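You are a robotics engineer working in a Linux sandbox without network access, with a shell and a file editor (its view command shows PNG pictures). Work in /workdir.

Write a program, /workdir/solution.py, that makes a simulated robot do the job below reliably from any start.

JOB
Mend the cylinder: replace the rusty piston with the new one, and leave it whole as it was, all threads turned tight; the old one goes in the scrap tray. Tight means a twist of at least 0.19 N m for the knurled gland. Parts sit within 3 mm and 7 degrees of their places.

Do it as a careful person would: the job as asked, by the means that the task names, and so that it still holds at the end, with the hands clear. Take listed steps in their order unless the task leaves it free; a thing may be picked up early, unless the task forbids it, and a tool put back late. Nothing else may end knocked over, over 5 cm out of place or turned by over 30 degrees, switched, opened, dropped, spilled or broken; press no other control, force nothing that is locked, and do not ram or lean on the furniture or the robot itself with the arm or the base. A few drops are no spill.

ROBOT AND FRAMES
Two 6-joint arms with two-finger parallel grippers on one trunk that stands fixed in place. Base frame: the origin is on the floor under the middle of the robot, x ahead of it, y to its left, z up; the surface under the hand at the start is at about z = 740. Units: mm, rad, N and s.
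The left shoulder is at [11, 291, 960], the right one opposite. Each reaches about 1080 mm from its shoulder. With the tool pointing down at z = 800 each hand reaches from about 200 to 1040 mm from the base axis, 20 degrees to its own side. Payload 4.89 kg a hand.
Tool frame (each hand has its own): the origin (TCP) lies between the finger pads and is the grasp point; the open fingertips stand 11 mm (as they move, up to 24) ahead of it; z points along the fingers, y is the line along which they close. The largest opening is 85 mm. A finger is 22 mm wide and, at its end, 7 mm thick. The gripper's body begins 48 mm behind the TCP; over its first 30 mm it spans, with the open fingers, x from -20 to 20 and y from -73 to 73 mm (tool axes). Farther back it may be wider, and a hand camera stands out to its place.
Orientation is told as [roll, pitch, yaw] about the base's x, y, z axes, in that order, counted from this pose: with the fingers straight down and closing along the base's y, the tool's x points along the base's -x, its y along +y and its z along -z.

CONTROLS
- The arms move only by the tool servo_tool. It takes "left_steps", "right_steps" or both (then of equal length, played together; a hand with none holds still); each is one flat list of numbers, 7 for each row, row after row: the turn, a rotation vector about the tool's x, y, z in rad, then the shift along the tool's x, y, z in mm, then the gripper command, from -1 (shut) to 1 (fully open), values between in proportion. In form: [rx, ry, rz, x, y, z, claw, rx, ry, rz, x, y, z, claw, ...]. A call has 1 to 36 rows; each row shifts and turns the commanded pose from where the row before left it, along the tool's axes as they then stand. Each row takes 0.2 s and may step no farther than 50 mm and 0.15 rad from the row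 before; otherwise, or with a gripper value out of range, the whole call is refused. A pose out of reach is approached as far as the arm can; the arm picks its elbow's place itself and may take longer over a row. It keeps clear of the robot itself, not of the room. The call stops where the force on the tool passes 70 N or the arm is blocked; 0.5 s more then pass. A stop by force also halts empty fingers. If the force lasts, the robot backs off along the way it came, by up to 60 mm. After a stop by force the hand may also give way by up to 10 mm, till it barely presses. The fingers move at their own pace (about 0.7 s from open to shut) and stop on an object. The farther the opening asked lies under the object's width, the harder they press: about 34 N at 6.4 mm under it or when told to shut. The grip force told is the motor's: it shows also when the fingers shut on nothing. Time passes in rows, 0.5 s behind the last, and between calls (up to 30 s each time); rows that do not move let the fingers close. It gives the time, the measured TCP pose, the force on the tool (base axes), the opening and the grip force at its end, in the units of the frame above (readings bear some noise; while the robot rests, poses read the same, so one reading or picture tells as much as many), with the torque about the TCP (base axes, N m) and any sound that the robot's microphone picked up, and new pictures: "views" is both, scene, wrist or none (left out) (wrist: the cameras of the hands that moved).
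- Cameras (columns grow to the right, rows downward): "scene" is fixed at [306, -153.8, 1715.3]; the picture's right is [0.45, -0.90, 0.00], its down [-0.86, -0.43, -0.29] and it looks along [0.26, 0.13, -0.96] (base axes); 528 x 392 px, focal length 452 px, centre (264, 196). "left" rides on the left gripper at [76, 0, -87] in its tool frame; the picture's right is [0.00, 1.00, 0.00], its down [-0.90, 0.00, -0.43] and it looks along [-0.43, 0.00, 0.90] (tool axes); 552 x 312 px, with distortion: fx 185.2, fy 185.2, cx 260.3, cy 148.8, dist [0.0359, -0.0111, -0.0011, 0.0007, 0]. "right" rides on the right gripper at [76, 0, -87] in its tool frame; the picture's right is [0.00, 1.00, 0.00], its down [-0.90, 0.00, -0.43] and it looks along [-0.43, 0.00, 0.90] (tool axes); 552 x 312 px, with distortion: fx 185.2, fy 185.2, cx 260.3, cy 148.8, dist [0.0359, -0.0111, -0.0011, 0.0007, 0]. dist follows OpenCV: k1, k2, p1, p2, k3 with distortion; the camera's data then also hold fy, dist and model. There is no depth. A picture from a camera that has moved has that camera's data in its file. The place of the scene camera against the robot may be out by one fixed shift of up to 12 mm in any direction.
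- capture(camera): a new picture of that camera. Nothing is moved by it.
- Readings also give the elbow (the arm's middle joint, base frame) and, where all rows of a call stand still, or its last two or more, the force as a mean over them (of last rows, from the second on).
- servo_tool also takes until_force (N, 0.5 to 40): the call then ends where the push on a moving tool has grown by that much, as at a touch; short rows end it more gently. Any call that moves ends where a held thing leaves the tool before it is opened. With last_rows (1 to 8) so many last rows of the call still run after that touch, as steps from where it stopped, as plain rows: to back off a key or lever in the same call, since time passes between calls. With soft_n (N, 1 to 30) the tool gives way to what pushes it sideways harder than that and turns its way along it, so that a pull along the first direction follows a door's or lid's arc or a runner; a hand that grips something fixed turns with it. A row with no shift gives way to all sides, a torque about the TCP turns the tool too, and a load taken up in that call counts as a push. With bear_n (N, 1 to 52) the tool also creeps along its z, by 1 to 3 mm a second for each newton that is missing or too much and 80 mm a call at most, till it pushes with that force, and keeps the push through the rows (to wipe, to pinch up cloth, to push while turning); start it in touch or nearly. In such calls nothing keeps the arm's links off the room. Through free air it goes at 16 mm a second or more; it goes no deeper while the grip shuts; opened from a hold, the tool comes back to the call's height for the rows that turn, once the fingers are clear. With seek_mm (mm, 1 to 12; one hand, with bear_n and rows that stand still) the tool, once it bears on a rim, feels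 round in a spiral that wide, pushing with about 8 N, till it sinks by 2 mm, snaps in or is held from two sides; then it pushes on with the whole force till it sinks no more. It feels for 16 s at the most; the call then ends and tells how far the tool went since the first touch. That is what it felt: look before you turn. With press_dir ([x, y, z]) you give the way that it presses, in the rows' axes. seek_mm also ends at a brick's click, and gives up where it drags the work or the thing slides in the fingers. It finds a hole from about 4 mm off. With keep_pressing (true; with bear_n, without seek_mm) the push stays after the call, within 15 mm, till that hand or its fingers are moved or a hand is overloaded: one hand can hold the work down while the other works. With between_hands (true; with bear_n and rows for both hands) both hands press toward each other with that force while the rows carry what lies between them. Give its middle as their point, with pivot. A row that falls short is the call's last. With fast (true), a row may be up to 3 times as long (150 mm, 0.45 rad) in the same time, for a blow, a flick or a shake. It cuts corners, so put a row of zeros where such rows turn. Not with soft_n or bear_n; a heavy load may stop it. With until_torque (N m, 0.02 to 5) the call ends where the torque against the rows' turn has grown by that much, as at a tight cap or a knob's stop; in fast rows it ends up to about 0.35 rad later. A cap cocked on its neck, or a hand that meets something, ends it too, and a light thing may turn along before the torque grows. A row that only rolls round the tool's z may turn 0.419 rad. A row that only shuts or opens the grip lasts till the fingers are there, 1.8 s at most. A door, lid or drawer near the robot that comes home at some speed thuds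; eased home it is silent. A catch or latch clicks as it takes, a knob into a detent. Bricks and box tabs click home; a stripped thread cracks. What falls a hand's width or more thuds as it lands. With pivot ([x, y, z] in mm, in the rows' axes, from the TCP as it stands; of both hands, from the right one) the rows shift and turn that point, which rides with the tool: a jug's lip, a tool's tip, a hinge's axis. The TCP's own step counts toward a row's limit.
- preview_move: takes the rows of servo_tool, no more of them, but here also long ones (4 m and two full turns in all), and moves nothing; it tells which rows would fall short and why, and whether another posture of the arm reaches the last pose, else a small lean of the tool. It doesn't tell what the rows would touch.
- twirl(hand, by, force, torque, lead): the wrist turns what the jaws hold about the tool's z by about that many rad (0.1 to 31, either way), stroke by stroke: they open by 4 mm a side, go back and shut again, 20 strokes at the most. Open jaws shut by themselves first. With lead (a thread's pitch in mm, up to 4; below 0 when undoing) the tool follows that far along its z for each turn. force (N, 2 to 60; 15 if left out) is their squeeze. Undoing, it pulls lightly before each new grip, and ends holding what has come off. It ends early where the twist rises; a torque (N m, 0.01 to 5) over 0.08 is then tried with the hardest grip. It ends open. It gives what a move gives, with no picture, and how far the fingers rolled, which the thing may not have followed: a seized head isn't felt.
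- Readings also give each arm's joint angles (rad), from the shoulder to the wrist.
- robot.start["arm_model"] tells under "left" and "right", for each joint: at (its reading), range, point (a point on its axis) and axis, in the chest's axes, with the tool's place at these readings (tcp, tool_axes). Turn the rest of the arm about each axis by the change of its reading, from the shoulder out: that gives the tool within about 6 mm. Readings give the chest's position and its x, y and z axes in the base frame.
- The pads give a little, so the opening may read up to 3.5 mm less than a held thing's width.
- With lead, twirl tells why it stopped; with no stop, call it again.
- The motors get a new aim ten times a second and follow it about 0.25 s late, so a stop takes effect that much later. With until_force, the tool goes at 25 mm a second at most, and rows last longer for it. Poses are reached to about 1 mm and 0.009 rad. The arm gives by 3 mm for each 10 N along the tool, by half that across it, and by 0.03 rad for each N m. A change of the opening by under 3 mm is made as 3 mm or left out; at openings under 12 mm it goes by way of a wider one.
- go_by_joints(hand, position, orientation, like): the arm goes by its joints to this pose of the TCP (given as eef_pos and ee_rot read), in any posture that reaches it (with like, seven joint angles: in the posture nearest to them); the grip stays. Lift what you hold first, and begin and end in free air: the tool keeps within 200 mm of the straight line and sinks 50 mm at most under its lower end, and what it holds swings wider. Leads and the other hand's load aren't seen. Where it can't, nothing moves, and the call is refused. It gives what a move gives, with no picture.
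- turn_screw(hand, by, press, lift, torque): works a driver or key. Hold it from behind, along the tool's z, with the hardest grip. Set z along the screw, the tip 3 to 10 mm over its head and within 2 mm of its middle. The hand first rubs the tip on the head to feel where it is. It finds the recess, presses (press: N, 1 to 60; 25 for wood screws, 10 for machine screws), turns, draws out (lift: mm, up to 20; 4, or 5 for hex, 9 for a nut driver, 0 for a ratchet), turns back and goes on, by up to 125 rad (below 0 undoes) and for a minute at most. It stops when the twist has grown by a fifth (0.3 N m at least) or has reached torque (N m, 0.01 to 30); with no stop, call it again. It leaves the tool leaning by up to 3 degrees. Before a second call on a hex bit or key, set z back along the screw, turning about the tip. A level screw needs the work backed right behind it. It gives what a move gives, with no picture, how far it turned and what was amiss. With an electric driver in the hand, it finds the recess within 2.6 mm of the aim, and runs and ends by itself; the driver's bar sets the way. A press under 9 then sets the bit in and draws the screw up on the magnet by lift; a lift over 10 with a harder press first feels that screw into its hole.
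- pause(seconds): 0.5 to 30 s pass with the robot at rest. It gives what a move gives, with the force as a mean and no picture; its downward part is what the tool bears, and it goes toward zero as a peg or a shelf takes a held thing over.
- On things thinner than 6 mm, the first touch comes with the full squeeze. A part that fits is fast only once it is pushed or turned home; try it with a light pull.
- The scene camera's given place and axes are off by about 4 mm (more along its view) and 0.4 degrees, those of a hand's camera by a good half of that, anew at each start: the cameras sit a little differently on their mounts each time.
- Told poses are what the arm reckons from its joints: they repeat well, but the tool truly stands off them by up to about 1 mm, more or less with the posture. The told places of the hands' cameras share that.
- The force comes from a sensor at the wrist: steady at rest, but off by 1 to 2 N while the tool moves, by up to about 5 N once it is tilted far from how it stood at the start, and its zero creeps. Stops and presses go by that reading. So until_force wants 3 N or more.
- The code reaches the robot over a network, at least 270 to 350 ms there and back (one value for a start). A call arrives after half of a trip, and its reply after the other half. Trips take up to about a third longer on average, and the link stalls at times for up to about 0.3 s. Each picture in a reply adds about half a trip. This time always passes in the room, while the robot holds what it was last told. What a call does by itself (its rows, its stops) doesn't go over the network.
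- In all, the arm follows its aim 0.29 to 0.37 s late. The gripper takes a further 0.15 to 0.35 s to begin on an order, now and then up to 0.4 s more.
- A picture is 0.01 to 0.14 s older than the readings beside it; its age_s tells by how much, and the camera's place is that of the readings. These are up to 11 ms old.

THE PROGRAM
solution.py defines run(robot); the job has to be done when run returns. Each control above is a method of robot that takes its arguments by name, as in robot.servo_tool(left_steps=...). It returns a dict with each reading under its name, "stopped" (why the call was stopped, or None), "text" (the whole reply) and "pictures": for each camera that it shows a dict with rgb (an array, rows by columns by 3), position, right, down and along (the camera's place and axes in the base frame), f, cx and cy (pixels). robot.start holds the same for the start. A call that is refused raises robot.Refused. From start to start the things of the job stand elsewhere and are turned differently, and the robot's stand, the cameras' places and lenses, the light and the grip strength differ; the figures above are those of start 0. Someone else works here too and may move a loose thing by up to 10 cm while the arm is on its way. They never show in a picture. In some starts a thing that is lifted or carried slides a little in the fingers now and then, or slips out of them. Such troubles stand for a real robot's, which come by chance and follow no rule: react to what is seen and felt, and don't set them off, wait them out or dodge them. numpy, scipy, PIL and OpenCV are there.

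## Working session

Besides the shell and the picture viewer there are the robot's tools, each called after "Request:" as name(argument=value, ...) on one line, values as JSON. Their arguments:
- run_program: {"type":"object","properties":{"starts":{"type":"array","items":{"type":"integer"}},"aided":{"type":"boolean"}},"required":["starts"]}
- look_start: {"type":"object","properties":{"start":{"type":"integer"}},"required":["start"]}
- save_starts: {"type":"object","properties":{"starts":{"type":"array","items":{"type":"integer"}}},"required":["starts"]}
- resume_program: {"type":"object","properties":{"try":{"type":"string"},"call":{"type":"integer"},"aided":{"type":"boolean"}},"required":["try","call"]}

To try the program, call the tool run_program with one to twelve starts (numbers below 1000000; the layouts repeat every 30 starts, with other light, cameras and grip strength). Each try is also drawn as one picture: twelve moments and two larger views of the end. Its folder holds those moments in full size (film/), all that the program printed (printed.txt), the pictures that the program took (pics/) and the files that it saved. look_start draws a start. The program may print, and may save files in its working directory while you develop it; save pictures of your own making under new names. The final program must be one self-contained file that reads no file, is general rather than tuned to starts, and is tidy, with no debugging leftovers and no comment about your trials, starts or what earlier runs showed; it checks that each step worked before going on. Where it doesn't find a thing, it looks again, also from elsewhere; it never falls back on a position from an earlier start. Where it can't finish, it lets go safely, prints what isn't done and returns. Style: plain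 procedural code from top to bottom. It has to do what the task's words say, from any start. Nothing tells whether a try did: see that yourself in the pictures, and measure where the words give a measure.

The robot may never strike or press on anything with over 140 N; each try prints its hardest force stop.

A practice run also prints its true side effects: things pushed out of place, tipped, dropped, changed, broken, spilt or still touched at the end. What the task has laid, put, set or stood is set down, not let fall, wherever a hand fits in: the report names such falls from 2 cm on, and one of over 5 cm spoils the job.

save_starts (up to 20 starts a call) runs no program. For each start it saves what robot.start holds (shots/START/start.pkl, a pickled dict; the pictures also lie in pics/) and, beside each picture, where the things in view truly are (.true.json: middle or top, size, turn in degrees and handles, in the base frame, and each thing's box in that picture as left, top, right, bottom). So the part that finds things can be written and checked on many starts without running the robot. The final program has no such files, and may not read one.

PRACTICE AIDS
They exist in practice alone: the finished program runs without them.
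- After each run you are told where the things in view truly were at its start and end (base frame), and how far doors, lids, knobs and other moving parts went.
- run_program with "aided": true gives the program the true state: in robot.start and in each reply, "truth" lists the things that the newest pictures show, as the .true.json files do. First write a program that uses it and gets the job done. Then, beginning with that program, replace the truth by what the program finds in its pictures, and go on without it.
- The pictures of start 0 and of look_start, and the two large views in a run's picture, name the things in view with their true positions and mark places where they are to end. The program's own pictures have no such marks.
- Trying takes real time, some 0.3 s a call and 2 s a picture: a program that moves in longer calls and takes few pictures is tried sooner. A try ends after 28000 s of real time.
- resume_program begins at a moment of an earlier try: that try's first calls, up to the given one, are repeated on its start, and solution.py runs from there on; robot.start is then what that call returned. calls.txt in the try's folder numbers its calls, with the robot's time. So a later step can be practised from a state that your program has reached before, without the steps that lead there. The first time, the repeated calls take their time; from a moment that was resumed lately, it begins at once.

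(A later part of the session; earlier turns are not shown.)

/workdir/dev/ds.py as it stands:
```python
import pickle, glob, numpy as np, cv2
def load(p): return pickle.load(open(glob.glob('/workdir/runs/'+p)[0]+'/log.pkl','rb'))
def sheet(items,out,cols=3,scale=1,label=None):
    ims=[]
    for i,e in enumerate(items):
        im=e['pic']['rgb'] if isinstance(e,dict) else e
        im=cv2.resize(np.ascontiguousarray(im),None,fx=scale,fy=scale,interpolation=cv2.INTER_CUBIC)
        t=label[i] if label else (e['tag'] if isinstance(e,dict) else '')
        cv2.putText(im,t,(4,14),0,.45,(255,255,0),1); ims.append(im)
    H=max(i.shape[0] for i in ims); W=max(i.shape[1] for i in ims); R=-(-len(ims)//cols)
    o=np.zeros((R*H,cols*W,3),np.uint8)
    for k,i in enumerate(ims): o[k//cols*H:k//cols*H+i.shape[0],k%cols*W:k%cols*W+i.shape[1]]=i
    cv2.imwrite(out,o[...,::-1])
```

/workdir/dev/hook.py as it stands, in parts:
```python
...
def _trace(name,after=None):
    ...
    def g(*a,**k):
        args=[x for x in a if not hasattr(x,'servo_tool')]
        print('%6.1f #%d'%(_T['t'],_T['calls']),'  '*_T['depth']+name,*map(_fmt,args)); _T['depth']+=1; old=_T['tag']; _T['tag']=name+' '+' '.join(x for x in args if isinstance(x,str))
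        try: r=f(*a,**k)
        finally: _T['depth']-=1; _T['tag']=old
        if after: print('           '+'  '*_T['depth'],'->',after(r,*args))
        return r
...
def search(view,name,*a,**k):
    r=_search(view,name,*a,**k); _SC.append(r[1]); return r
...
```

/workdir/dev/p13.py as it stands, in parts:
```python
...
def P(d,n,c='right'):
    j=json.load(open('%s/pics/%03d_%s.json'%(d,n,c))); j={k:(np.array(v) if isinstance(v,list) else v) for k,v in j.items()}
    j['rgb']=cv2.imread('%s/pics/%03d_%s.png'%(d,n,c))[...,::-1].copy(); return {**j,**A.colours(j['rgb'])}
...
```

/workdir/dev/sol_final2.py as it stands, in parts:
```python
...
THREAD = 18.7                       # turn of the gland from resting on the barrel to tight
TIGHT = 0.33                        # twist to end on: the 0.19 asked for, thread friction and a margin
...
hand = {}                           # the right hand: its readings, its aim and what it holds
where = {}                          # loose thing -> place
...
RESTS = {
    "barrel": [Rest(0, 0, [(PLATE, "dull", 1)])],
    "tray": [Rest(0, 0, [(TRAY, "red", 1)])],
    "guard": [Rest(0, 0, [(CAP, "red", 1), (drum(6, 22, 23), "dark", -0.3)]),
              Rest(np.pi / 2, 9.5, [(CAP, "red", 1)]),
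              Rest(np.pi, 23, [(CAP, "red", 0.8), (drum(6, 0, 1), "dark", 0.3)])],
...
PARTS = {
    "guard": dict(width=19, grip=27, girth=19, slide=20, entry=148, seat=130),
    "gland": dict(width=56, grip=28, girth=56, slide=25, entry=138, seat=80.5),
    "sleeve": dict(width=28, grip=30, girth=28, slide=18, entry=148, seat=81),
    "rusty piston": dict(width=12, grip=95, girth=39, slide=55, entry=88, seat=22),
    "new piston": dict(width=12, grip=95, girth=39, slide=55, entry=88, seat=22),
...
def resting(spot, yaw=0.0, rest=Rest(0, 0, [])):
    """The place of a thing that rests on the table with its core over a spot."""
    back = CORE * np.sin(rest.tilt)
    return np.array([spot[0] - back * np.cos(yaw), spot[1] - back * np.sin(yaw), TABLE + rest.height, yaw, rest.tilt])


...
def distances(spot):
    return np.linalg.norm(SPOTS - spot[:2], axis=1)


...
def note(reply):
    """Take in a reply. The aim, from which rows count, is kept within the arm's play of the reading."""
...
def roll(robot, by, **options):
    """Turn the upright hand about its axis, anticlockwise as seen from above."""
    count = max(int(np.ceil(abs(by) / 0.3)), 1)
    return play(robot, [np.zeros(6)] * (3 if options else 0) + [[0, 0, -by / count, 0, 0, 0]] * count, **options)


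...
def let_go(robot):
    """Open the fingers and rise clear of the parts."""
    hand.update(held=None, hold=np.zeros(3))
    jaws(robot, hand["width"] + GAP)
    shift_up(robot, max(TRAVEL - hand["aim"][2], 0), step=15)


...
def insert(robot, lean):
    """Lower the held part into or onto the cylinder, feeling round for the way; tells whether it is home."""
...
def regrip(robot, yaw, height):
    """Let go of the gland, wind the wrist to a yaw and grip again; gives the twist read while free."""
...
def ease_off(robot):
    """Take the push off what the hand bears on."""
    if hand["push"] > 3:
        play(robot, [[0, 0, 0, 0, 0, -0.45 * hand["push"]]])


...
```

View /workdir/v_sleeve.png

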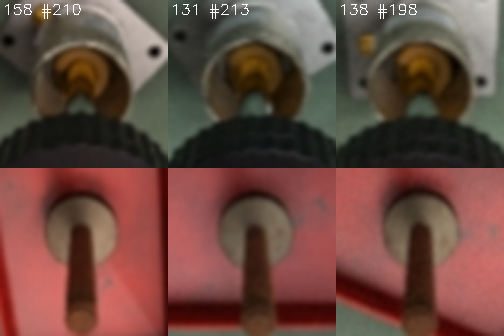

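Request:
run_program(starts=[128,141,142,143,144,145,146,147,148,149,150,151])

```text
start 128: the program ran to its end; ended at 673 s after 263 calls; force stops 0; side effects: none; picture: runs/033_start128/film.png
truly, at the start (base frame, mm): cylinder barrel middle [462.0, 99.0, 784.0], turned -131.0 degrees; new piston middle [553.0, -107.0, 803.0], turned -55.0 degrees; thread guard middle [462.0, 99.0, 881.0], turned -131.0 degrees; knurled gland middle [462.0, 99.0, 832.0], turned -131.0 degrees; rusty piston middle [462.0, 99.0, 825.0], turned -131.0 degrees; scrap tray top [636.0, 94.0, 744.0], turned 5.0 degrees; scrap tray middle [636.0, 94.0, 755.0], turned -175.0 degrees
truly, at the end (base frame, mm): cylinder barrel middle [461.0, 98.0, 784.0], turned -132.0 degrees; new piston middle [461.0, 98.0, 825.0], turned -56.0 degrees; thread guard middle [461.0, 98.0, 881.0], turned -132.0 degrees; knurled gland middle [461.0, 98.0, 832.0], turned 7.0 degrees; rusty piston middle [636.0, 94.0, 807.0], turned -89.0 degrees; scrap tray top [636.0, 94.0, 744.0], turned 5.0 degrees; scrap tray middle [636.0, 94.0, 755.0], turned -175.0 degrees; brown box inner wall middle [375.0, 748.0, 741.0], turned to 0.0 degrees (shut 90.0, open 0.0)
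truly, parts that move: brown box inner wall turns from 90 (shut) to 0 (open) degrees: 0 at the start, 0 to 0 on the way, 0 at the end
The gland is tightened with 0.35 N m.
The cylinder is mended and the rusty piston is in the scrap tray.

start 141: the program ran to its end; ended at 760 s after 297 calls; force stops 0; side effects: none; picture: runs/033_start141/film.png
truly, at the start (base frame, mm): cylinder barrel middle [569.0, 53.0, 784.0], turned -103.0 degrees; new piston middle [523.0, -67.0, 803.0], turned -125.0 degrees; thread guard middle [569.0, 53.0, 881.0], turned -103.0 degrees; knurled gland middle [569.0, 53.0, 832.0], turned -103.0 degrees; rusty piston middle [569.0, 53.0, 825.0], turned -103.0 degrees; scrap tray top [539.0, 191.0, 744.0], turned 99.0 degrees; scrap tray middle [539.0, 191.0, 755.0], turned -81.0 degrees; leaflet middle [886.0, 135.0, 873.0], turned -80.0 degrees; thick lobed hub middle [581.0, -395.0, 756.0], turned -90.0 degrees; thin lobed hub middle [710.0, -395.0, 756.0], turned -55.0 degrees
truly, at the end (base frame, mm): cylinder barrel middle [569.0, 48.0, 784.0], turned -105.0 degrees; new piston middle [569.0, 48.0, 825.0], turned -126.0 degrees; thread guard middle [569.0, 48.0, 881.0], turned -104.0 degrees; knurled gland middle [569.0, 48.0, 832.0], turned 47.0 degrees; rusty piston middle [539.0, 191.0, 807.0], turned -51.0 degrees; scrap tray top [539.0, 191.0, 744.0], turned 99.0 degrees; brown box inner wall middle [425.0, 698.0, 741.0], turned to 0.0 degrees (shut 90.0, open 0.0); brown box wall top middle [425.0, 725.0, 741.0], turned to -0.0 degrees (shut 90.0, open 0.0); brown box front wall middle [425.0, 753.0, 741.0], turned to -0.0 degrees (shut 90.0, open 0.0)
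truly, parts that move: brown box inner wall turns from 90 (shut) to 0 (open) degrees: 0 at the start, 0 to 0 on the way, 0 at the end; brown box wall top turns from 90 (shut) to 0 (open) degrees: -0 at the start, -0 to -0 on the way, -0 at the end; brown box front wall turns from 90 (shut) to 0 (open) degrees: -0 at the start, -0 to -0 on the way, -0 at the end
The gland slipped out of the fingers.
The gland slipped out of the fingers.
The gland is tightened with 0.34 N m.
The cylinder is mended and the rusty piston is in the scrap tray.

start 142: the program ran to its end; ended at 648 s after 266 calls; force stops 0; side effects: none; picture: runs/033_start142/film.png
truly, at the start (base frame, mm): cylinder barrel middle [542.0, -91.0, 784.0], turned -87.0 degrees; new piston middle [514.0, 13.0, 803.0], turned 81.0 degrees; thread guard middle [542.0, -91.0, 881.0], turned -87.0 degrees; knurled gland middle [542.0, -91.0, 832.0], turned -87.0 degrees; rusty piston middle [542.0, -91.0, 825.0], turned -87.0 degrees; scrap tray top [507.0, 198.0, 744.0], turned 95.0 degrees; scrap tray middle [507.0, 198.0, 755.0], turned -85.0 degrees; thin lobed hub middle [660.0, -445.0, 756.0], turned -55.0 degrees; thick lobed hub middle [531.0, -445.0, 756.0], turned -90.0 degrees; leaflet middle [872.0, 49.0, 873.0], turned -91.0 degrees; flex disc middle [695.0, -575.0, 746.0], turned -90.0 degrees
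truly, at the end (base frame, mm): cylinder barrel middle [543.0, -93.0, 784.0], turned -89.0 degrees; new piston middle [543.0, -93.0, 825.0], turned 78.0 degrees; thread guard middle [544.0, -93.0, 881.0], turned -87.0 degrees; knurled gland middle [543.0, -93.0, 832.0], turned 41.0 degrees; rusty piston middle [508.0, 198.0, 807.0], turned -18.0 degrees; scrap tray top [507.0, 198.0, 744.0], turned 95.0 degrees; brown box inner wall middle [375.0, 648.0, 741.0], turned to 0.0 degrees (shut 90.0, open 0.0); brown box wall top middle [375.0, 675.0, 741.0], turned to -0.0 degrees (shut 90.0, open 0.0); brown box right front ear middle [481.0, 701.0, 741.0], turned to -0.0 degrees (shut 90.0, open 0.0); brown box front wall middle [375.0, 703.0, 741.0], turned to -0.0 degrees (shut 90.0, open 0.0); collar middle [564.0, 715.0, 748.0], turned -90.0 degrees
truly, parts that move: brown box inner wall turns from 90 (shut) to 0 (open) degrees: 0 at the start, 0 to 0 on the way, 0 at the end; brown box wall top turns from 90 (shut) to 0 (open) degrees: -0 at the start, -0 to -0 on the way, -0 at the end; brown box right front ear turns from 90 (shut) to 0 (open) degrees: -0 at the start, -0 to -0 on the way, -0 at the end; brown box front wall turns from 90 (shut) to 0 (open) degrees: -0 at the start, -0 to -0 on the way, -0 at the end
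The gland is tightened with 0.34 N m.
The cylinder is mended and the rusty piston is in the scrap tray.

start 143: the program ran to its end; ended at 660 s after 268 calls; force stops 0; side effects: none; picture: runs/033_start143/film.png
truly, at the start (base frame, mm): cylinder barrel middle [616.0, -137.0, 784.0], turned -81.0 degrees; new piston middle [361.0, -178.0, 803.0], turned 135.0 degrees; thread guard middle [616.0, -137.0, 881.0], turned -81.0 degrees; knurled gland middle [616.0, -137.0, 832.0], turned -81.0 degrees; rusty piston middle [616.0, -137.0, 825.0], turned -81.0 degrees; scrap tray top [494.0, 63.0, 744.0], turned 87.0 degrees; scrap tray middle [494.0, 63.0, 755.0], turned -93.0 degrees; thick lobed hub middle [531.0, -545.0, 756.0], turned -90.0 degrees; thin lobed hub middle [661.0, -544.0, 756.0], turned -55.0 degrees; leaflet middle [819.0, -240.0, 873.0], turned -78.0 degrees
truly, at the end (base frame, mm): cylinder barrel middle [615.0, -144.0, 784.0], turned -111.0 degrees; new piston middle [615.0, -144.0, 825.0], turned 105.0 degrees; thread guard middle [615.0, -144.0, 881.0], turned -67.0 degrees; knurled gland middle [615.0, -144.0, 832.0], turned 26.0 degrees; rusty piston middle [495.0, 63.0, 807.0], turned -31.0 degrees; scrap tray top [494.0, 63.0, 744.0], turned 87.0 degrees; brown box inner wall middle [375.0, 548.0, 741.0], turned to 0.0 degrees (shut 90.0, open 0.0); brown box right front ear middle [480.0, 601.0, 741.0], turned to -0.0 degrees (shut 90.0, open 0.0); brown box wall top middle [375.0, 575.0, 741.0], turned to -0.0 degrees (shut 90.0, open 0.0); brown box front wall middle [375.0, 603.0, 741.0], turned to -0.0 degrees (shut 90.0, open 0.0); scrap tray middle [494.0, 63.0, 755.0], turned -93.0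 degrees; collar middle [564.0, 615.0, 748.0], turned -90.0 degrees; brown box right side middle [480.0, 713.0, 741.0], turned to 0.0 degrees (shut 90.0, open 0.0); coupling spider middle [564.0, 695.0, 748.0], turned -90.0 degrees; brown box middle [375.0, 713.0, 741.0], turned 0.0 degrees
truly, parts that move: brown box inner wall turns from 90 (shut) to 0 (open) degrees: 0 at the start, 0 to 0 on the way, 0 at the end; brown box right front ear turns from 90 (shut) to 0 (open) degrees: -0 at the start, -0 to -0 on the way, -0 at the end; brown box wall top turns from 90 (shut) to 0 (open) degrees: -0 at the start, -0 to -0 on the way, -0 at the end; brown box front wall turns from 90 (shut) to 0 (open) degrees: -0 at the start, -0 to -0 on the way, -0 at the end; brown box right side turns from 90 (shut) to 0 (open) degrees: 0 at the start, 0 to 0 on the way, 0 at the end; brown box left front ear turns from 90 (shut) to 0 (open) degrees: -0 at the start, -0 to -0 on the way, -0 at the end
The gland is tightened with 0.34 N m.
The cylinder is mended and the rusty piston is in the scrap tray.

start 144: the program ran to its end; ended at 653 s after 265 calls; force stops 0; side effects: none; picture: runs/033_start144/film.png
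truly, at the start (base frame, mm): cylinder barrel middle [626.0, -235.0, 784.0], turned -78.0 degrees; new piston middle [678.0, -52.0, 803.0], turned 15.0 degrees; thread guard middle [626.0, -235.0, 881.0], turned -78.0 degrees; knurled gland middle [626.0, -235.0, 832.0], turned -78.0 degrees; rusty piston middle [626.0, -235.0, 825.0], turned -78.0 degrees; scrap tray top [599.0, 45.0, 744.0], turned 92.0 degrees; scrap tray middle [599.0, 45.0, 755.0], turned -88.0 degrees; thick lobed hub middle [581.0, -495.0, 756.0], turned -90.0 degrees; leaflet middle [891.0, 6.0, 873.0], turned -98.0 degrees; thin lobed hub middle [711.0, -494.0, 756.0], turned -55.0 degrees
truly, at the end (base frame, mm): cylinder barrel middle [626.0, -233.0, 784.0], turned -80.0 degrees; new piston middle [626.0, -233.0, 825.0], turned 12.0 degrees; thread guard middle [626.0, -232.0, 881.0], turned -76.0 degrees; knurled gland middle [626.0, -233.0, 832.0], turned 51.0 degrees; rusty piston middle [599.0, 46.0, 807.0], turned -36.0 degrees; scrap tray top [599.0, 45.0, 744.0], turned 92.0 degrees; brown box inner wall middle [425.0, 598.0, 741.0], turned to 0.0 degrees (shut 90.0, open 0.0); brown box wall top middle [425.0, 625.0, 741.0], turned to -0.0 degrees (shut 90.0, open 0.0); brown box front wall middle [425.0, 653.0, 741.0], turned to -0.0 degrees (shut 90.0, open 0.0); brown box right front ear middle [530.0, 651.0, 741.0], turned to -0.0 degrees (shut 90.0, open 0.0); scrap tray middle [599.0, 45.0, 755.0], turned -88.0 degrees; collar middle [614.0, 665.0, 748.0], turned -90.0 degrees
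truly, parts that move: brown box inner wall turns from 90 (shut) to 0 (open) degrees: 0 at the start, 0 to 0 on the way, 0 at the end; brown box wall top turns from 90 (shut) to 0 (open) degrees: -0 at the start, -0 to -0 on the way, -0 at the end; brown box front wall turns from 90 (shut) to 0 (open) degrees: -0 at the start, -0 to -0 on the way, -0 at the end; brown box right front ear turns from 90 (shut) to 0 (open) degrees: -0 at the start, -0 to -0 on the way, -0 at the end; brown box left front ear turns from 90 (shut) to 0 (open) degrees: -0 at the start, -0 to -0 on the way, -0 at the end
The gland is tightened with 0.33 N m.
The cylinder is mended and the rusty piston is in the scrap tray.

start 145: the program ran to its end; ended at 647 s after 265 calls; force stops 0; side effects: none; picture: runs/033_start145/film.png
truly, at the start (base frame, mm): cylinder barrel middle [693.0, -83.0, 784.0], turned -109.0 degrees; new piston middle [524.0, -99.0, 803.0], turned 152.0 degrees; thread guard middle [693.0, -83.0, 881.0], turned -109.0 degrees; knurled gland middle [693.0, -83.0, 832.0], turned -109.0 degrees; rusty piston middle [693.0, -83.0, 825.0], turned -109.0 degrees; scrap tray top [626.0, 105.0, 744.0], turned 69.0 degrees; scrap tray middle [626.0, 105.0, 755.0], turned -111.0 degrees; thick lobed hub middle [581.0, -495.0, 756.0], turned -90.0 degrees; thin lobed hub middle [710.0, -495.0, 756.0], turned -55.0 degrees; leaflet middle [862.0, -161.0, 873.0], turned -91.0 degrees
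truly, at the end (base frame, mm): cylinder barrel middle [692.0, -86.0, 784.0], turned -110.0 degrees; new piston middle [692.0, -87.0, 825.0], turned 151.0 degrees; thread guard middle [692.0, -87.0, 881.0], turned -151.0 degrees; knurled gland middle [692.0, -86.0, 832.0], turned 48.0 degrees; rusty piston middle [626.0, 105.0, 807.0], turned -54.0 degrees; scrap tray top [626.0, 105.0, 744.0], turned 69.0 degrees; brown box inner wall middle [425.0, 598.0, 741.0], turned to 0.0 degrees (shut 90.0, open 0.0); brown box wall top middle [425.0, 625.0, 741.0], turned to -0.0 degrees (shut 90.0, open 0.0); brown box front wall middle [425.0, 653.0, 741.0], turned to -0.0 degrees (shut 90.0, open 0.0); brown box right front ear middle [531.0, 651.0, 741.0], turned to -0.0 degrees (shut 90.0, open 0.0); collar middle [614.0, 665.0, 748.0], turned -90.0 degrees; scrap tray middle [626.0, 105.0, 755.0], turned -111.0 degrees
truly, parts that move: brown box inner wall turns from 90 (shut) to 0 (open) degrees: 0 at the start, 0 to 0 on the way, 0 at the end; brown box wall top turns from 90 (shut) to 0 (open) degrees: -0 at the start, -0 to -0 on the way, -0 at the end; brown box front wall turns from 90 (shut) to 0 (open) degrees: -0 at the start, -0 to -0 on the way, -0 at the end; brown box right front ear turns from 90 (shut) to 0 (open) degrees: -0 at the start, -0 to -0 on the way, -0 at the end; brown box left front ear turns from 90 (shut) to 0 (open) degrees: -0 at the start, -0 to -0 on the way, -0 at the end
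The gland is tightened with 0.35 N m.
The cylinder is mended and the rusty piston is in the scrap tray.

start 146: the program ran to its end; ended at 655 s after 264 calls; force stops 0; side effects: none; picture: runs/033_start146/film.png
truly, at the start (base frame, mm): cylinder barrel middle [710.0, -41.0, 784.0], turned -113.0 degrees; new piston middle [611.0, -7.0, 803.0], turned -110.0 degrees; thread guard middle [710.0, -41.0, 881.0], turned -113.0 degrees; knurled gland middle [710.0, -41.0, 832.0], turned -113.0 degrees; rusty piston middle [710.0, -41.0, 825.0], turned -113.0 degrees; scrap tray top [650.0, 307.0, 744.0], turned 84.0 degrees; thick lobed hub middle [631.0, -345.0, 756.0], turned -90.0 degrees; scrap tray middle [650.0, 307.0, 755.0], turned -96.0 degrees; thin lobed hub middle [760.0, -345.0, 756.0], turned -55.0 degrees
truly, at the end (base frame, mm): cylinder barrel middle [710.0, -41.0, 784.0], turned -113.0 degrees; new piston middle [711.0, -41.0, 825.0], turned -111.0 degrees; thread guard middle [711.0, -42.0, 881.0], turned -128.0 degrees; knurled gland middle [710.0, -41.0, 832.0], turned 21.0 degrees; rusty piston middle [651.0, 307.0, 807.0], turned -62.0 degrees; scrap tray top [650.0, 307.0, 744.0], turned 84.0 degrees; brown box inner wall middle [475.0, 748.0, 741.0], turned to 0.0 degrees (shut 90.0, open 0.0)
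truly, parts that move: brown box inner wall turns from 90 (shut) to 0 (open) degrees: 0 at the start, 0 to 0 on the way, 0 at the end
The gland is tightened with 0.35 N m.
The cylinder is mended and the rusty piston is in the scrap tray.

start 147: the program ran to its end; ended at 831 s after 326 calls; force stops 0; side effects: none; picture: runs/033_start147/film.png
truly, at the start (base frame, mm): cylinder barrel middle [580.0, -66.0, 784.0], turned -74.0 degrees; new piston middle [655.0, -179.0, 803.0], turned 151.0 degrees; thread guard middle [580.0, -66.0, 881.0], turned -74.0 degrees; knurled gland middle [580.0, -66.0, 832.0], turned -74.0 degrees; rusty piston middle [580.0, -66.0, 825.0], turned -74.0 degrees; scrap tray top [608.0, 132.0, 744.0], turned 101.0 degrees; scrap tray middle [608.0, 132.0, 755.0], turned -79.0 degrees; thick lobed hub middle [531.0, -445.0, 756.0], turned -90.0 degrees; leaflet middle [854.0, 83.0, 873.0], turned -96.0 degrees; thin lobed hub middle [660.0, -445.0, 756.0], turned -55.0 degrees
truly, at the end (base frame, mm): cylinder barrel middle [580.0, -67.0, 784.0], turned -73.0 degrees; new piston middle [580.0, -66.0, 825.0], turned 146.0 degrees; thread guard middle [580.0, -67.0, 881.0], turned -75.0 degrees; knurled gland middle [580.0, -67.0, 832.0], turned 71.0 degrees; rusty piston middle [609.0, 131.0, 807.0], turned -31.0 degrees; scrap tray top [608.0, 132.0, 744.0], turned 101.0 degrees; brown box inner wall middle [375.0, 648.0, 741.0], turned to 0.0 degrees (shut 90.0, open 0.0); brown box wall top middle [375.0, 675.0, 741.0], turned to -0.0 degrees (shut 90.0, open 0.0); brown box right front ear middle [481.0, 701.0, 741.0], turned to -0.0 degrees (shut 90.0, open 0.0); brown box front wall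 middle [375.0, 703.0, 741.0], turned to -0.0 degrees (shut 90.0, open 0.0); collar middle [564.0, 715.0, 748.0], turned -90.0 degrees; scrap tray middle [608.0, 132.0, 755.0], turned -79.0 degrees
truly, parts that move: brown box inner wall turns from 90 (shut) to 0 (open) degrees: 0 at the start, 0 to 0 on the way, 0 at the end; brown box wall top turns from 90 (shut) to 0 (open) degrees: -0 at the start, -0 to -0 on the way, -0 at the end; brown box right front ear turns from 90 (shut) to 0 (open) degrees: -0 at the start, -0 to -0 on the way, -0 at the end; brown box front wall turns from 90 (shut) to 0 (open) degrees: -0 at the start, -0 to -0 on the way, -0 at the end
The gland slipped out of the fingers.
The new piston slipped out of the fingers.
The gland slipped out of the fingers.
The gland is tightened with 0.35 N m.
The cylinder is mended and the rusty piston is in the scrap tray.

start 148: the program ran to its end; ended at 663 s after 266 calls; force stops 0; side effects: none; picture: runs/033_start148/film.png
truly, at the start (base frame, mm): cylinder barrel middle [584.0, -29.0, 784.0], turned -60.0 degrees; new piston middle [578.0, -126.0, 803.0], turned -37.0 degrees; thread guard middle [584.0, -29.0, 881.0], turned -60.0 degrees; knurled gland middle [584.0, -29.0, 832.0], turned -60.0 degrees; rusty piston middle [584.0, -29.0, 825.0], turned -60.0 degrees; scrap tray top [605.0, 198.0, 744.0], turned 79.0 degrees; thick lobed hub middle [531.0, -445.0, 756.0], turned -90.0 degrees; thin lobed hub middle [661.0, -444.0, 756.0], turned -55.0 degrees; scrap tray middle [605.0, 198.0, 755.0], turned -101.0 degrees
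truly, at the end (base frame, mm): cylinder barrel middle [584.0, -29.0, 784.0], turned -60.0 degrees; new piston middle [585.0, -29.0, 825.0], turned -38.0 degrees; thread guard middle [585.0, -29.0, 881.0], turned -60.0 degrees; knurled gland middle [584.0, -29.0, 832.0], turned 94.0 degrees; rusty piston middle [605.0, 198.0, 807.0], turned 21.0 degrees; scrap tray top [605.0, 198.0, 744.0], turned 79.0 degrees; brown box inner wall middle [375.0, 648.0, 741.0], turned to 0.0 degrees (shut 90.0, open 0.0); brown box wall top middle [375.0, 675.0, 741.0], turned to -0.0 degrees (shut 90.0, open 0.0); brown box right front ear middle [480.0, 701.0, 741.0], turned to -0.0 degrees (shut 90.0, open 0.0); brown box front wall middle [375.0, 703.0, 741.0], turned to -0.0 degrees (shut 90.0, open 0.0); collar middle [564.0, 715.0, 748.0], turned -90.0 degrees
truly, parts that move: brown box inner wall turns from 90 (shut) to 0 (open) degrees: 0 at the start, 0 to 0 on the way, 0 at the end; brown box wall top turns from 90 (shut) to 0 (open) degrees: -0 at the start, -0 to -0 on the way, -0 at the end; brown box right front ear turns from 90 (shut) to 0 (open) degrees: -0 at the start, -0 to -0 on the way, -0 at the end; brown box front wall turns from 90 (shut) to 0 (open) degrees: -0 at the start, -0 to -0 on the way, -0 at the end
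The gland is tightened with 0.33 N m.
The cylinder is mended and the rusty piston is in the scrap tray.

start 149: the program ran to its end; ended at 662 s after 269 calls; force stops 0; side effects: none; picture: runs/033_start149/film.png
truly, at the start (base frame, mm): cylinder barrel middle [580.0, -44.0, 784.0], turned -14.0 degrees; new piston middle [574.0, -152.0, 803.0], turned -105.0 degrees; thread guard middle [580.0, -44.0, 881.0], turned -14.0 degrees; knurled gland middle [580.0, -44.0, 832.0], turned -14.0 degrees; rusty piston middle [580.0, -44.0, 825.0], turned -14.0 degrees; scrap tray top [682.0, 122.0, 744.0], turned 119.0 degrees; thick lobed hub middle [631.0, -445.0, 756.0], turned -90.0 degrees; thin lobed hub middle [761.0, -444.0, 756.0], turned -55.0 degrees; scrap tray middle [682.0, 122.0, 755.0], turned -61.0 degrees; flex disc middle [795.0, -575.0, 746.0], turned -90.0 degrees
truly, at the end (base frame, mm): cylinder barrel middle [580.0, -43.0, 784.0], turned -16.0 degrees; new piston middle [580.0, -43.0, 825.0], turned -107.0 degrees; thread guard middle [580.0, -44.0, 881.0], turned -14.0 degrees; knurled gland middle [580.0, -43.0, 832.0], turned 138.0 degrees; rusty piston middle [682.0, 122.0, 807.0], turned 65.0 degrees; scrap tray top [682.0, 122.0, 744.0], turned 119.0 degrees; brown box inner wall middle [475.0, 648.0, 741.0], turned to 0.0 degrees (shut 90.0, open 0.0); brown box wall top middle [475.0, 675.0, 741.0], turned to -0.0 degrees (shut 90.0, open 0.0); brown box front wall middle [475.0, 703.0, 741.0], turned to -0.0 degrees (shut 90.0, open 0.0); brown box left front ear middle [369.0, 701.0, 741.0], turned to -0.0 degrees (shut 90.0, open 0.0); brown box right front ear middle [580.0, 701.0, 741.0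], turned to -0.0 degrees (shut 90.0, open 0.0)
truly, parts that move: brown box inner wall turns from 90 (shut) to 0 (open) degrees: 0 at the start, 0 to 0 on the way, 0 at the end; brown box wall top turns from 90 (shut) to 0 (open) degrees: -0 at the start, -0 to -0 on the way, -0 at the end; brown box front wall turns from 90 (shut) to 0 (open) degrees: -0 at the start, -0 to -0 on the way, -0 at the end; brown box left front ear turns from 90 (shut) to 0 (open) degrees: -0 at the start, -0 to -0 on the way, -0 at the end; brown box right front ear turns from 90 (shut) to 0 (open) degrees: -0 at the start, -0 to -0 on the way, -0 at the end
The gland is tightened with 0.33 N m.
The cylinder is mended and the rusty piston is in the scrap tray.

start 150: the program ran to its end; ended at 684 s after 279 calls; force stops 0; side effects: none; picture: runs/033_start150/film.png
truly, at the start (base frame, mm): cylinder barrel middle [669.0, -130.0, 784.0], turned -106.0 degrees; new piston middle [502.0, -129.0, 803.0], turned 3.0 degrees; thread guard middle [669.0, -130.0, 881.0], turned -106.0 degrees; knurled gland middle [669.0, -130.0, 832.0], turned -106.0 degrees; rusty piston middle [669.0, -130.0, 825.0], turned -106.0 degrees; scrap tray top [585.0, 172.0, 744.0], turned 68.0 degrees; scrap tray middle [585.0, 172.0, 755.0], turned -112.0 degrees; leaflet middle [856.0, 15.0, 873.0], turned -92.0 degrees; thick lobed hub middle [531.0, -445.0, 756.0], turned -90.0 degrees; thin lobed hub middle [660.0, -445.0, 756.0], turned -55.0 degrees; flex disc middle [695.0, -575.0, 746.0], turned -90.0 degrees
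truly, at the end (base frame, mm): cylinder barrel middle [668.0, -132.0, 784.0], turned -106.0 degrees; new piston middle [668.0, -132.0, 825.0], turned 2.0 degrees; thread guard middle [668.0, -133.0, 881.0], turned -104.0 degrees; knurled gland middle [668.0, -132.0, 832.0], turned 47.0 degrees; rusty piston middle [586.0, 172.0, 807.0], turned -15.0 degrees; scrap tray top [585.0, 172.0, 744.0], turned 68.0 degrees; brown box inner wall middle [375.0, 648.0, 741.0], turned to 0.0 degrees (shut 90.0, open 0.0); brown box wall top middle [375.0, 675.0, 741.0], turned to -0.0 degrees (shut 90.0, open 0.0); brown box right front ear middle [481.0, 701.0, 741.0], turned to -0.0 degrees (shut 90.0, open 0.0); brown box front wall middle [375.0, 703.0, 741.0], turned to -0.0 degrees (shut 90.0, open 0.0); collar middle [564.0, 715.0, 748.0], turned -90.0 degrees
truly, parts that move: brown box inner wall turns from 90 (shut) to 0 (open) degrees: 0 at the start, 0 to 0 on the way, 0 at the end; brown box wall top turns from 90 (shut) to 0 (open) degrees: -0 at the start, -0 to -0 on the way, -0 at the end; brown box right front ear turns from 90 (shut) to 0 (open) degrees: -0 at the start, -0 to -0 on the way, -0 at the end; brown box front wall turns from 90 (shut) to 0 (open) degrees: -0 at the start, -0 to -0 on the way, -0 at the end
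The gland is tightened with 0.36 N m.
The cylinder is mended and the rusty piston is in the scrap tray.

start 151: the program ran to its end; ended at 671 s after 272 calls; force stops 0; side effects: none; picture: runs/033_start151/film.png
truly, at the start (base frame, mm): cylinder barrel middle [618.0, -188.0, 784.0], turned -126.0 degrees; new piston middle [572.0, -80.0, 803.0], turned 37.0 degrees; thread guard middle [618.0, -188.0, 881.0], turned -126.0 degrees; knurled gland middle [618.0, -188.0, 832.0], turned -126.0 degrees; rusty piston middle [618.0, -188.0, 825.0], turned -126.0 degrees; scrap tray top [505.0, 193.0, 744.0], turned 99.0 degrees; thin lobed hub middle [660.0, -445.0, 756.0], turned -55.0 degrees; thick lobed hub middle [531.0, -445.0, 756.0], turned -90.0 degrees; scrap tray middle [505.0, 193.0, 755.0], turned -81.0 degrees; flex disc middle [695.0, -575.0, 746.0], turned -90.0 degrees; flange screw middle [638.0, -707.0, 763.0], turned -90.0 degrees; flange screw middle [686.0, -707.0, 763.0], turned -90.0 degrees; leaflet middle [879.0, -630.0, 873.0], turned -90.0 degrees; leaflet middle [847.0, 68.0, 873.0], turned -82.0 degrees; spacer bush middle [560.0, -715.0, 748.0], turned -90.0 degrees; flange screw middle [638.0, -755.0, 763.0], turned -90.0 degrees
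truly, at the end (base frame, mm): cylinder barrel middle [616.0, -186.0, 784.0], turned -126.0 degrees; new piston middle [616.0, -186.0, 825.0], turned 36.0 degrees; thread guard middle [617.0, -186.0, 881.0], turned -126.0 degrees; knurled gland middle [616.0, -186.0, 832.0], turned 33.0 degrees; rusty piston middle [505.0, 193.0, 807.0], turned -34.0 degrees; scrap tray top [505.0, 193.0, 744.0], turned 99.0 degrees; brown box inner wall middle [375.0, 648.0, 741.0], turned to 0.0 degrees (shut 90.0, open 0.0); brown box wall top middle [375.0, 675.0, 741.0], turned to -0.0 degrees (shut 90.0, open 0.0); brown box right front ear middle [481.0, 701.0, 741.0], turned to -0.0 degrees (shut 90.0, open 0.0); brown box front wall middle [375.0, 703.0, 741.0], turned to -0.0 degrees (shut 90.0, open 0.0); collar middle [564.0, 715.0, 748.0], turned -90.0 degrees; scrap tray middle [505.0, 193.0, 755.0], turned -81.0 degrees
truly, parts that move: brown box inner wall turns from 90 (shut) to 0 (open) degrees: 0 at the start, 0 to 0 on the way, 0 at the end; brown box wall top turns from 90 (shut) to 0 (open) degrees: -0 at the start, -0 to -0 on the way, -0 at the end; brown box right front ear turns from 90 (shut) to 0 (open) degrees: -0 at the start, -0 to -0 on the way, -0 at the end; brown box front wall turns from 90 (shut) to 0 (open) degrees: -0 at the start, -0 to -0 on the way, -0 at the end
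The gland is tightened with 0.34 N m.
The cylinder is mended and the rusty piston is in the scrap tray.
```

```bash
cd /workdir; cat > dev/p17.py <<'E'
import sys,json,glob,os; sys.path.insert(0,'dev')
from p13 import *
d='runs/033_start143'; x,y=616,-140
ns=sorted(int(os.path.basename(f)[:3]) for f in glob.glob(d+'/pics/*_right.png'))
for n in ns:
    v=P(d,n)
    if np.hypot(v['position'][0]-x,v['position'][1]-y)<90 and v['position'][2]<1060:
        p,s=A.search(v,'barrel',A.RESTS['barrel'][0],A.distances(np.array([x,y]))<30)
        print(n,p[:2].round(1),round(np.degrees(p[3])%180-180),round(s,2))
E
python dev/p17.py; sed -n '165,250p' runs/033_start143/calls.txt | tr '\n' ';' | sed 's/servo_tool/s/g'; cat dev/hook.py; cat dev/sum.sh
```

```text
16 [ 616.8 -136.8] -81 0.53
19 [ 614.5 -141.4] -81 0.42
34 [ 616.9 -136.9] -81 0.5
37 [ 614.2 -141. ] -81 0.37
90 [ 616.9 -139. ] -81 0.49
92 [ 614.3 -142.5] -81 0.37
109 [ 616.6 -139.1] -81 0.59
111 [ 614.9 -142.7] -81 0.5
124 [ 616.6 -138.9] -81 0.6
127 [ 614.8 -142.9] -81 0.51
149 [ 617.3 -138.8] -81 0.6
151 [ 615.3 -143.2] -81 0.49
153 [ 616.9 -139. ] -81 0.6
156 [ 615.  -142.8] -81 0.48
177 [ 616.9 -139.2] -81 0.6
179 [ 615.2 -143.3] -81 0.5
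182 [ 616.8 -139.3] -81 0.6
184 [ 614.9 -143.3] -81 0.49
186 [ 616.2 -138.3] -81 0.4
195 [ 614.5 -139.8] -80 0.58
205 [ 617.3 -140. ] -81 0.51
207 [ 614.8 -144.5] -81 0.4
209 [ 617.2 -140.3] -80 0.5
211 [ 614.8 -144. ] -81 0.39
264 [ 615.9 -143.3] -111 0.51
266 [ 614.3 -146.7] -111 0.36
277 [ 613.6 -144. ] -111 0.52
285 [ 615.7 -143. ] -111 0.52
287 [ 614.2 -147.2] -111 0.41
165 414.1 s s;166 417.6 s s;167 417.9 s capture;168 421.2 s s;169 421.5 s capture;170 427.8 s s;171 428.1 s capture;172 431.4 s s;173 431.7 s capture;174 435.6 s s;175 439.9 s s;176 442.3 s s;177 443.9 s s;178 445.0 s s;179 447.8 s s;180 450.1 s s;181 454.7 s s;182 456.7 s s;183 459.2 s s;184 460.3 s s;185 464.2 s s;186 466.4 s s;187 472.0 s s;188 473.1 s s;189 474.9 s s;190 476.0 s s;191 480.2 s s;192 482.6 s s;193 487.9 s s;194 489.1 s s;195 490.6 s s;196 491.7 s s;197 496.0 s s;198 498.4 s s;199 504.1 s s;200 505.3 s s;201 506.8 s s;202 507.9 s s;203 511.9 s s;204 514.3 s s;205 515.8 s s;206 517.4 s s;207 518.9 s s;208 520.5 s s;209 522.0 s s;210 523.5 s s;211 525.1 s s;212 526.6 s s;213 528.2 s s;214 529.7 s s;215 531.3 s s;216 532.8 s s;217 534.0 s s;218 535.7 s s;219 537.9 s s;220 543.2 s s;221 543.5 s capture;222 546.8 s s;223 547.1 s capture;224 553.4 s s;225 553.7 s capture;226 557.0 s s;227 557.3 s capture;228 561.5 s s;229 569.1 s s;230 571.5 s s;231 574.9 s s;232 576.6 s s;233 576.9 s capture;234 578.3 s s;235 579.5 s s;236 583.1 s s;237 585.7 s s;238 587.2 s s;239 588.8 s s;240 592.3 s s;241 592.6 s capture;242 595.9 s s;243 596.2 s capture;244 602.5 s s;245 602.8 s capture;246 606.1 s s;247 606.4 s capture;248 612.7 s s;249 613.0 s capture;250 616.3 s s;

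# ---- dev hook
import sys, pickle, traceback
np.set_printoptions(suppress=True, precision=1, linewidth=200)
TN={'barrel':'cylinder barrel','tray':'scrap tray','new piston':'new piston','guard':'thread guard','gland':'knurled gland','sleeve':'stop sleeve','rusty piston':'rusty piston'}
_LOG=[]; _K={}; _T={'t':0,'depth':0,'tag':'','calls':0}
def _fmt(a):
    if isinstance(a,np.ndarray): return str(np.round(a,2).tolist()) if a.size<9 else ''
    if isinstance(a,float): return '%.2f'%a
    if isinstance(a,dict): return ''
    return str(a)
def _trace(name,after=None):
    f=globals()[name]
    def g(*a,**k):
        args=[x for x in a if not hasattr(x,'servo_tool')]
        print('%6.1f #%d'%(_T['t'],_T['calls']),'  '*_T['depth']+name,*map(_fmt,args)); _T['depth']+=1; old=_T['tag']; _T['tag']=name+' '+' '.join(x for x in args if isinstance(x,str))
        try: r=f(*a,**k)
        finally: _T['depth']-=1; _T['tag']=old
        if after: print('           '+'  '*_T['depth'],'->',after(r,*args))
        return r
    globals()[name]=g
def _err(n):
    t=_K.get(TN[n]); p=place_of(n)
    return '%s yaw %.0f tilt %.0f'%(p[:2],np.degrees(p[3]),np.degrees(p[4]))+(' err %s true %s/%s'%((p[:3]+turn_of(p)[:,2]*t['size'][2]/2)[:2]-t['centre'][:2],t['yaw'],t['tilt']) if t else '')
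_note=note
def note(reply):
    _T['t']=reply['clock']; _note(reply)
    if 'left the tool' in (reply['stopped'] or ''): print('           LEFT op',reply['right_opening'])
    h=[l for l in reply['text'].split('\n') if l.startswith('heard')]
    if h: print('           HEARD',h)
_play=play
def play(robot,rows,**o):
    _T['calls']+=-(-len(rows)//36)
    if 'sabotage' in globals(): rows=sabotage(robot,rows,o)
    r=_play(robot,rows,**o)
    if r or 'bear_n' in o: print('           '+'  '*_T['depth'],'.',(r or '')[:14],o,'p',hand['point'],'foot %.1f'%(foot()[2]-TABLE),'yaw %.2f push %.1f twist %.2f op %.1f'%(hand['yaw'],hand['push'],hand['twist'],hand['opening']))
    return r
def snap(robot):
    r=robot.capture(camera='right'); pic=r['pictures']['right']; _T['calls']+=1
    for t in r.get('truth') or []:
        if 'centre' in t: _K[t['name']]=t
    _LOG.append(dict(tag=_T['tag'],pic=pic,known=dict(_K),truth=r.get('truth'),where=dict(where),riding=dict(riding),hand=dict(hand),t=_T['t']))
    if hand['held'] and TN[hand['held']] in [t['name'] for t in r.get('truth') or []]:
        t=_K[TN[hand['held']]]; d=np.r_[t['centre'][:2],t['foot_top_z'][0]]-foot()
        if np.linalg.norm(d)>2.5 and hand['held']!='sleeve' and 0: print('           INHAND',hand['held'],d,'tilt',t['tilt'])
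    return {**pic,**colours(pic['rgb'])}
_search=search
_SC=[]
def search(view,name,*a,**k):
    r=_search(view,name,*a,**k); _SC.append(r[1]); return r
def _sc():
    s=' '.join('%.2f'%x for x in _SC[-6:]); _SC.clear(); return s
for _n in 'set_aside install scrap unscrew screw_tight set_down stand_up lay_out tip_up survey refit_gland straighten'.split():
    if _n in globals(): _trace(_n)
_trace('is_below',lambda r,*a:'%s %s'%(r,_sc()))
_fit=fit
def fit(view,look,*a):
    r=_fit(view,look,*a)
    for n,l in SIGNS.items():
        if l is look: print('           '+'  '*_T['depth'],'SIGN',n,'%.2f'%r[1])
    return r
_nd=after_drop
def after_drop(robot):
    print('           DROP at',foot()-[0,0,TABLE],'op',hand['opening'],'barrel',where.get('barrel',np.zeros(2))[:2]); _nd(robot)
STEPS=[(t,globals()[f.__name__] if f.__name__ in globals() else f,*a) for t,f,*a in STEPS]
_trace('locate',lambda r,n,*a:'pic %d '%(len(_LOG)-2)+_err(n)+' | '+_sc()); _trace('free_spot',lambda r:r); _trace('free_stretch',lambda r,*a:r); _trace('look_round',lambda r,ns,*a:[_err(n) for n in ns]+[_sc()])
_trace('take',lambda r,*a:'hold %s yaw %.2f op %.1f'%(hand['hold'],hand['yaw'],hand['opening'])); _trace('insert',lambda r,*a:r)
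_clasp=clasp
def clasp(*a):
    r=_clasp(*a)
    if not r or 'lay_out' in _T['tag']: print('           '+('grip' if r else 'MISSED'),*map(_fmt,a[1:]))
    return r
_run=run
def run(robot):
    out=sys.stdout; sys.stdout=open('log.txt','w',buffering=1)
    try: _run(robot)
    except Exception: traceback.print_exc(file=sys.stdout)
    finally: print('END',_T['t']); pickle.dump(_LOG,open('log.pkl','wb')); sys.stdout=out
#!/bin/sh
# summary of a batch
for d in /workdir/runs/$1_start*; do echo "== $(basename $d) $(tail -1 $d/log.txt)"; grep "LEFT\|FORCED\|DROP\|slipped\|Not done\|Error\|Trouble\|MISSED\|-> False\|stand_up\|lay_out\|tip_up\|grip \|look_round \[\"\?'[a-z ]*'\]\|tilt [1-9]" $d/log.txt | cut -c1-140 | sed 's/  */ /g; s/ out of the fingers//'; grep "bear_n': 13" $d/log.txt | tail -1 | sed 's/  */ /g'; done
```

```bash
cd /workdir && cat dev/build.sh; cat > dev/x7.py <<'E'

# ---- dev: continue screwing from a resumed moment, logging the barrel's true yaw
np.set_printoptions(suppress=True, precision=1, linewidth=200)
_play=play
def _truth(robot):
    r=robot.capture(camera='scene'); t={x['name']:x for x in r.get('truth') or [] if 'centre' in x}
    r=robot.capture(camera='right'); t.update({x['name']:x for x in r.get('truth') or [] if 'centre' in x})
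    return ' '.join('%s %s y%.0f t%.1f'%(n[-6:],np.array(t[n]['centre']),t[n]['yaw'],t[n]['tilt']) for n in ('cylinder barrel','knurled gland') if n in t)
def play(robot,rows,**o):
    r=_play(robot,rows,**o)
    if 'bear_n' in o or hand['jaws']==0: print((r or '')[:14],o.get('bear_n'),'p',hand['point'],'yaw %.2f push %.1f tw %.2f op %.1f'%(hand['yaw'],hand['push'],hand['twist'],hand['opening']),_truth(robot))
    return r
def run(robot):
    hand.update(held=None, hold=np.zeros(3), jaws=0, wanted_lean=0.0, width=56)
    where['barrel']=resting([616.0,-142.1],np.radians(-81))
    note(robot.start)
    print('start',hand['point'],hand['yaw'],hand['push'],hand['twist'])
    for stroke in range(4):
        if stroke: regrip(robot, hand["middle"] + 2.4, PARTS["gland"]["seat"] - 1.1 * stroke)
        if roll(robot, -(THREAD - 0.7) / 4, bear_n=6, until_torque=0.13): break
    zero = regrip(robot, hand["middle"] + 2.4, 79)
    twists=[0,0]
    for i in range(20):
        step = 0.07 if twists[-1] > 0.1 else 0.14
        play(robot, [[0, 0, step, 0, 0, 0], np.zeros(6), np.zeros(6)], bear_n=13)
        twists.append(hand["twist"] - zero)
        if twists[-1] > TIGHT or twists[-3] > max(0.28, twists[-1] - 0.02): break
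    ease_off(robot); let_go(robot)
E
dev/build.sh dev/x7.py; sed -n '170,186p' runs/033_start143/calls.txt; sed -n '168,186p' runs/033_start142/calls.txt
```

```text
#!/bin/sh
cd /workdir; cat dev/a_vision.py dev/b_motion.py dev/c_job.py "$@" > solution.py; python3 -c "import ast;ast.parse(open('solution.py').read())" && wc -l solution.py
1012 solution.py
170 427.8 s servo_tool
171 428.1 s capture
172 431.4 s servo_tool
173 431.7 s capture
174 435.6 s servo_tool
175 439.9 s servo_tool
176 442.3 s servo_tool
177 443.9 s servo_tool
178 445.0 s servo_tool
179 447.8 s servo_tool
180 450.1 s servo_tool
181 454.7 s servo_tool
182 456.7 s servo_tool
183 459.2 s servo_tool
184 460.3 s servo_tool
185 464.2 s servo_tool
186 466.4 s servo_tool
168 415.6 s servo_tool
169 415.9 s capture
170 422.1 s servo_tool
171 422.4 s capture
172 425.8 s servo_tool
173 426.1 s capture
174 429.9 s servo_tool
175 434.3 s servo_tool
176 436.6 s servo_tool
177 438.1 s servo_tool
178 439.3 s servo_tool
179 442.2 s servo_tool
180 444.6 s servo_tool
181 449.9 s servo_tool
182 451.9 s servo_tool
183 454.5 s servo_tool
184 455.6 s servo_tool
185 459.7 s servo_tool
186 462.1 s servo_tool
```

Request:
resume_program(try="033_start143", call=180, aided=true)

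```text
start 143: the program ran to its end; ended at 550 s after 77 calls; force stops 0; side effects: none; picture: runs/034_start143/film.png
truly, at the start (base frame, mm): cylinder barrel middle [616.0, -137.0, 784.0], turned -81.0 degrees; new piston middle [361.0, -178.0, 803.0], turned 135.0 degrees; thread guard middle [616.0, -137.0, 881.0], turned -81.0 degrees; knurled gland middle [616.0, -137.0, 832.0], turned -81.0 degrees; rusty piston middle [616.0, -137.0, 825.0], turned -81.0 degrees; scrap tray top [494.0, 63.0, 744.0], turned 87.0 degrees; scrap tray middle [494.0, 63.0, 755.0], turned -93.0 degrees; thick lobed hub middle [531.0, -545.0, 756.0], turned -90.0 degrees; thin lobed hub middle [661.0, -544.0, 756.0], turned -55.0 degrees; leaflet middle [819.0, -240.0, 873.0], turned -78.0 degrees
truly, at the end (base frame, mm): cylinder barrel middle [616.0, -142.0, 784.0], turned -85.0 degrees; new piston middle [616.0, -142.0, 825.0], turned 130.0 degrees; thread guard middle [501.0, -165.0, 751.0], turned -81.0 degrees; knurled gland middle [616.0, -142.0, 832.0], turned 53.0 degrees; rusty piston middle [500.0, -74.0, 803.0], turned -79.0 degrees; scrap tray top [494.0, 63.0, 744.0], turned 87.0 degrees; leaflet middle [819.0, -240.0, 873.0], turned -78.0 degrees; scrap tray middle [494.0, 63.0, 755.0], turned -93.0 degrees; brown box inner wall middle [375.0, 548.0, 741.0], turned to 0.0 degrees (shut 90.0, open 0.0); brown box right front ear middle [480.0, 601.0, 741.0], turned to -0.0 degrees (shut 90.0, open 0.0); brown box wall top middle [375.0, 575.0, 741.0], turned to -0.0 degrees (shut 90.0, open 0.0); brown box front wall middle [375.0, 603.0, 741.0], turned to -0.0 degrees (shut 90.0, open 0.0); collar middle [564.0, 615.0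, 748.0], turned -90.0 degrees; brown box right side middle [480.0, 713.0, 741.0], turned to 0.0 degrees (shut 90.0, open 0.0); coupling spider middle [564.0, 695.0, 748.0], turned -90.0 degrees; brown box middle [375.0, 713.0, 741.0], turned 0.0 degrees
truly, parts that move: brown box inner wall turns from 90 (shut) to 0 (open) degrees: 0 at the start, 0 to 0 on the way, 0 at the end; brown box right front ear turns from 90 (shut) to 0 (open) degrees: -0 at the start, -0 to -0 on the way, -0 at the end; brown box wall top turns from 90 (shut) to 0 (open) degrees: -0 at the start, -0 to -0 on the way, -0 at the end; brown box front wall turns from 90 (shut) to 0 (open) degrees: -0 at the start, -0 to -0 on the way, -0 at the end; brown box right side turns from 90 (shut) to 0 (open) degrees: 0 at the start, 0 to 0 on the way, 0 at the end
5.] y155 t0.0
 6 p [ 617.1 -141.7  846.8] yaw -1.85 push 4.0 tw 0.06 op 56.0 barrel [ 617. -143.  784.] y-84 t0.0  gland [ 617. -143.  834.] y-103 t0.0
 None p [ 616.7 -142.   846.8] yaw -1.85 push -0.5 tw 0.03 op 56.0 barrel [ 616. -144.  784.] y-84 t0.0  gland [ 616. -144.  834.] y-103 t0.0
 None p [ 615.8 -142.8  845.4] yaw 2.65 push 0.1 tw 0.02 op 55.5 barrel [ 617. -143.  784.] y-84 t0.0  gland [ 617. -143.  834.] y-103 t0.0
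 6 p [ 615.5 -143.8  844.3] yaw -1.85 push 5.0 tw 0.06 op 55.5 barrel [ 616. -143.  784.] y-85 t0.0  gland [ 616. -143.  833.] y-1 t0.0
 None p [ 615.5 -143.7  844.3] yaw -1.85 push 0.8 tw 0.06 op 55.5 barrel [ 616. -143.  784.] y-85 t0.0  gland [ 616. -143.  833.] y-1 t0.0
 None p [ 615.8 -142.1  844.1] yaw 2.65 push 0.0 tw 0.01 op 55.5 barrel [ 616. -142.  784.] y-85 t0.0  gland [ 616. -142.  833.] y-1 t0.0
 6 p [ 615.9 -142.3  843.1] yaw -1.85 push 6.6 tw 0.04 op 55.5 barrel [ 616. -142.  784.] y-85 t0.0  gland [ 616. -142.  832.] y101 t0.0
 None p [ 616.  -142.2  843.2] yaw -1.85 push 0.6 tw 0.01 op 55.5 barrel [ 616. -142.  784.] y-85 t0.0  gland [ 616. -142.  832.] y101 t0.0
 None p [ 615.7 -141.9  846.7] yaw 2.65 push -0.4 tw -0.01 op 55.2 barrel [ 616. -142.  784.] y-85 t0.0  gland [ 616. -142.  832.] y101 t0.0
 13 p [ 615.8 -141.9  846.6] yaw 2.51 push 14.2 tw 0.04 op 55.2 barrel [ 616. -142.  784.] y-85 t0.0  gland [ 616. -142.  832.] y93 t0.0
 13 p [ 615.8 -141.9  846.6] yaw 2.37 push 14.0 tw 0.04 op 55.2 barrel [ 616. -142.  784.] y-85 t0.0  gland [ 616. -142.  832.] y85 t0.0
 13 p [ 615.9 -141.8  846.6] yaw 2.23 push 13.6 tw 0.05 op 55.2 barrel [ 616. -142.  784.] y-85 t0.0  gland [ 616. -142.  832.] y77 t0.0
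 13 p [ 615.9 -141.8  846.5] yaw 2.09 push 11.2 tw 0.16 op 55.2 barrel [ 616. -142.  784.] y-85 t0.0  gland [ 616. -142.  832.] y69 t0.0
 13 p [ 616.  -141.7  846.5] yaw 2.02 push 13.8 tw 0.20 op 55.2 barrel [ 616. -142.  784.] y-85 t0.0  gland [ 616. -142.  832.] y65 t0.0
 13 p [ 616.  -141.7  846.5] yaw 1.95 push 13.6 tw 0.23 op 55.2 barrel [ 616. -142.  784.] y-85 t0.0  gland [ 616. -142.  832.] y61 t0.0
 13 p [ 616.1 -141.7  846.5] yaw 1.88 push 13.6 tw 0.29 op 55.2 barrel [ 616. -142.  784.] y-85 t0.0  gland [ 616. -142.  832.] y57 t0.0
 13 p [ 616.1 -141.6  846.5] yaw 1.81 push 11.4 tw 0.37 op 55.2 barrel [ 616. -142.  784.] y-85 t0.0  gland [ 616. -142.  832.] y53 t0.0
 None p [ 616.1 -141.6  846.5] yaw 1.81 push -0.1 tw 0.23 op 55.2 barrel [ 616. -142.  784.] y-85 t0.0  gland [ 616. -142.  832.] y53 t0.0
```

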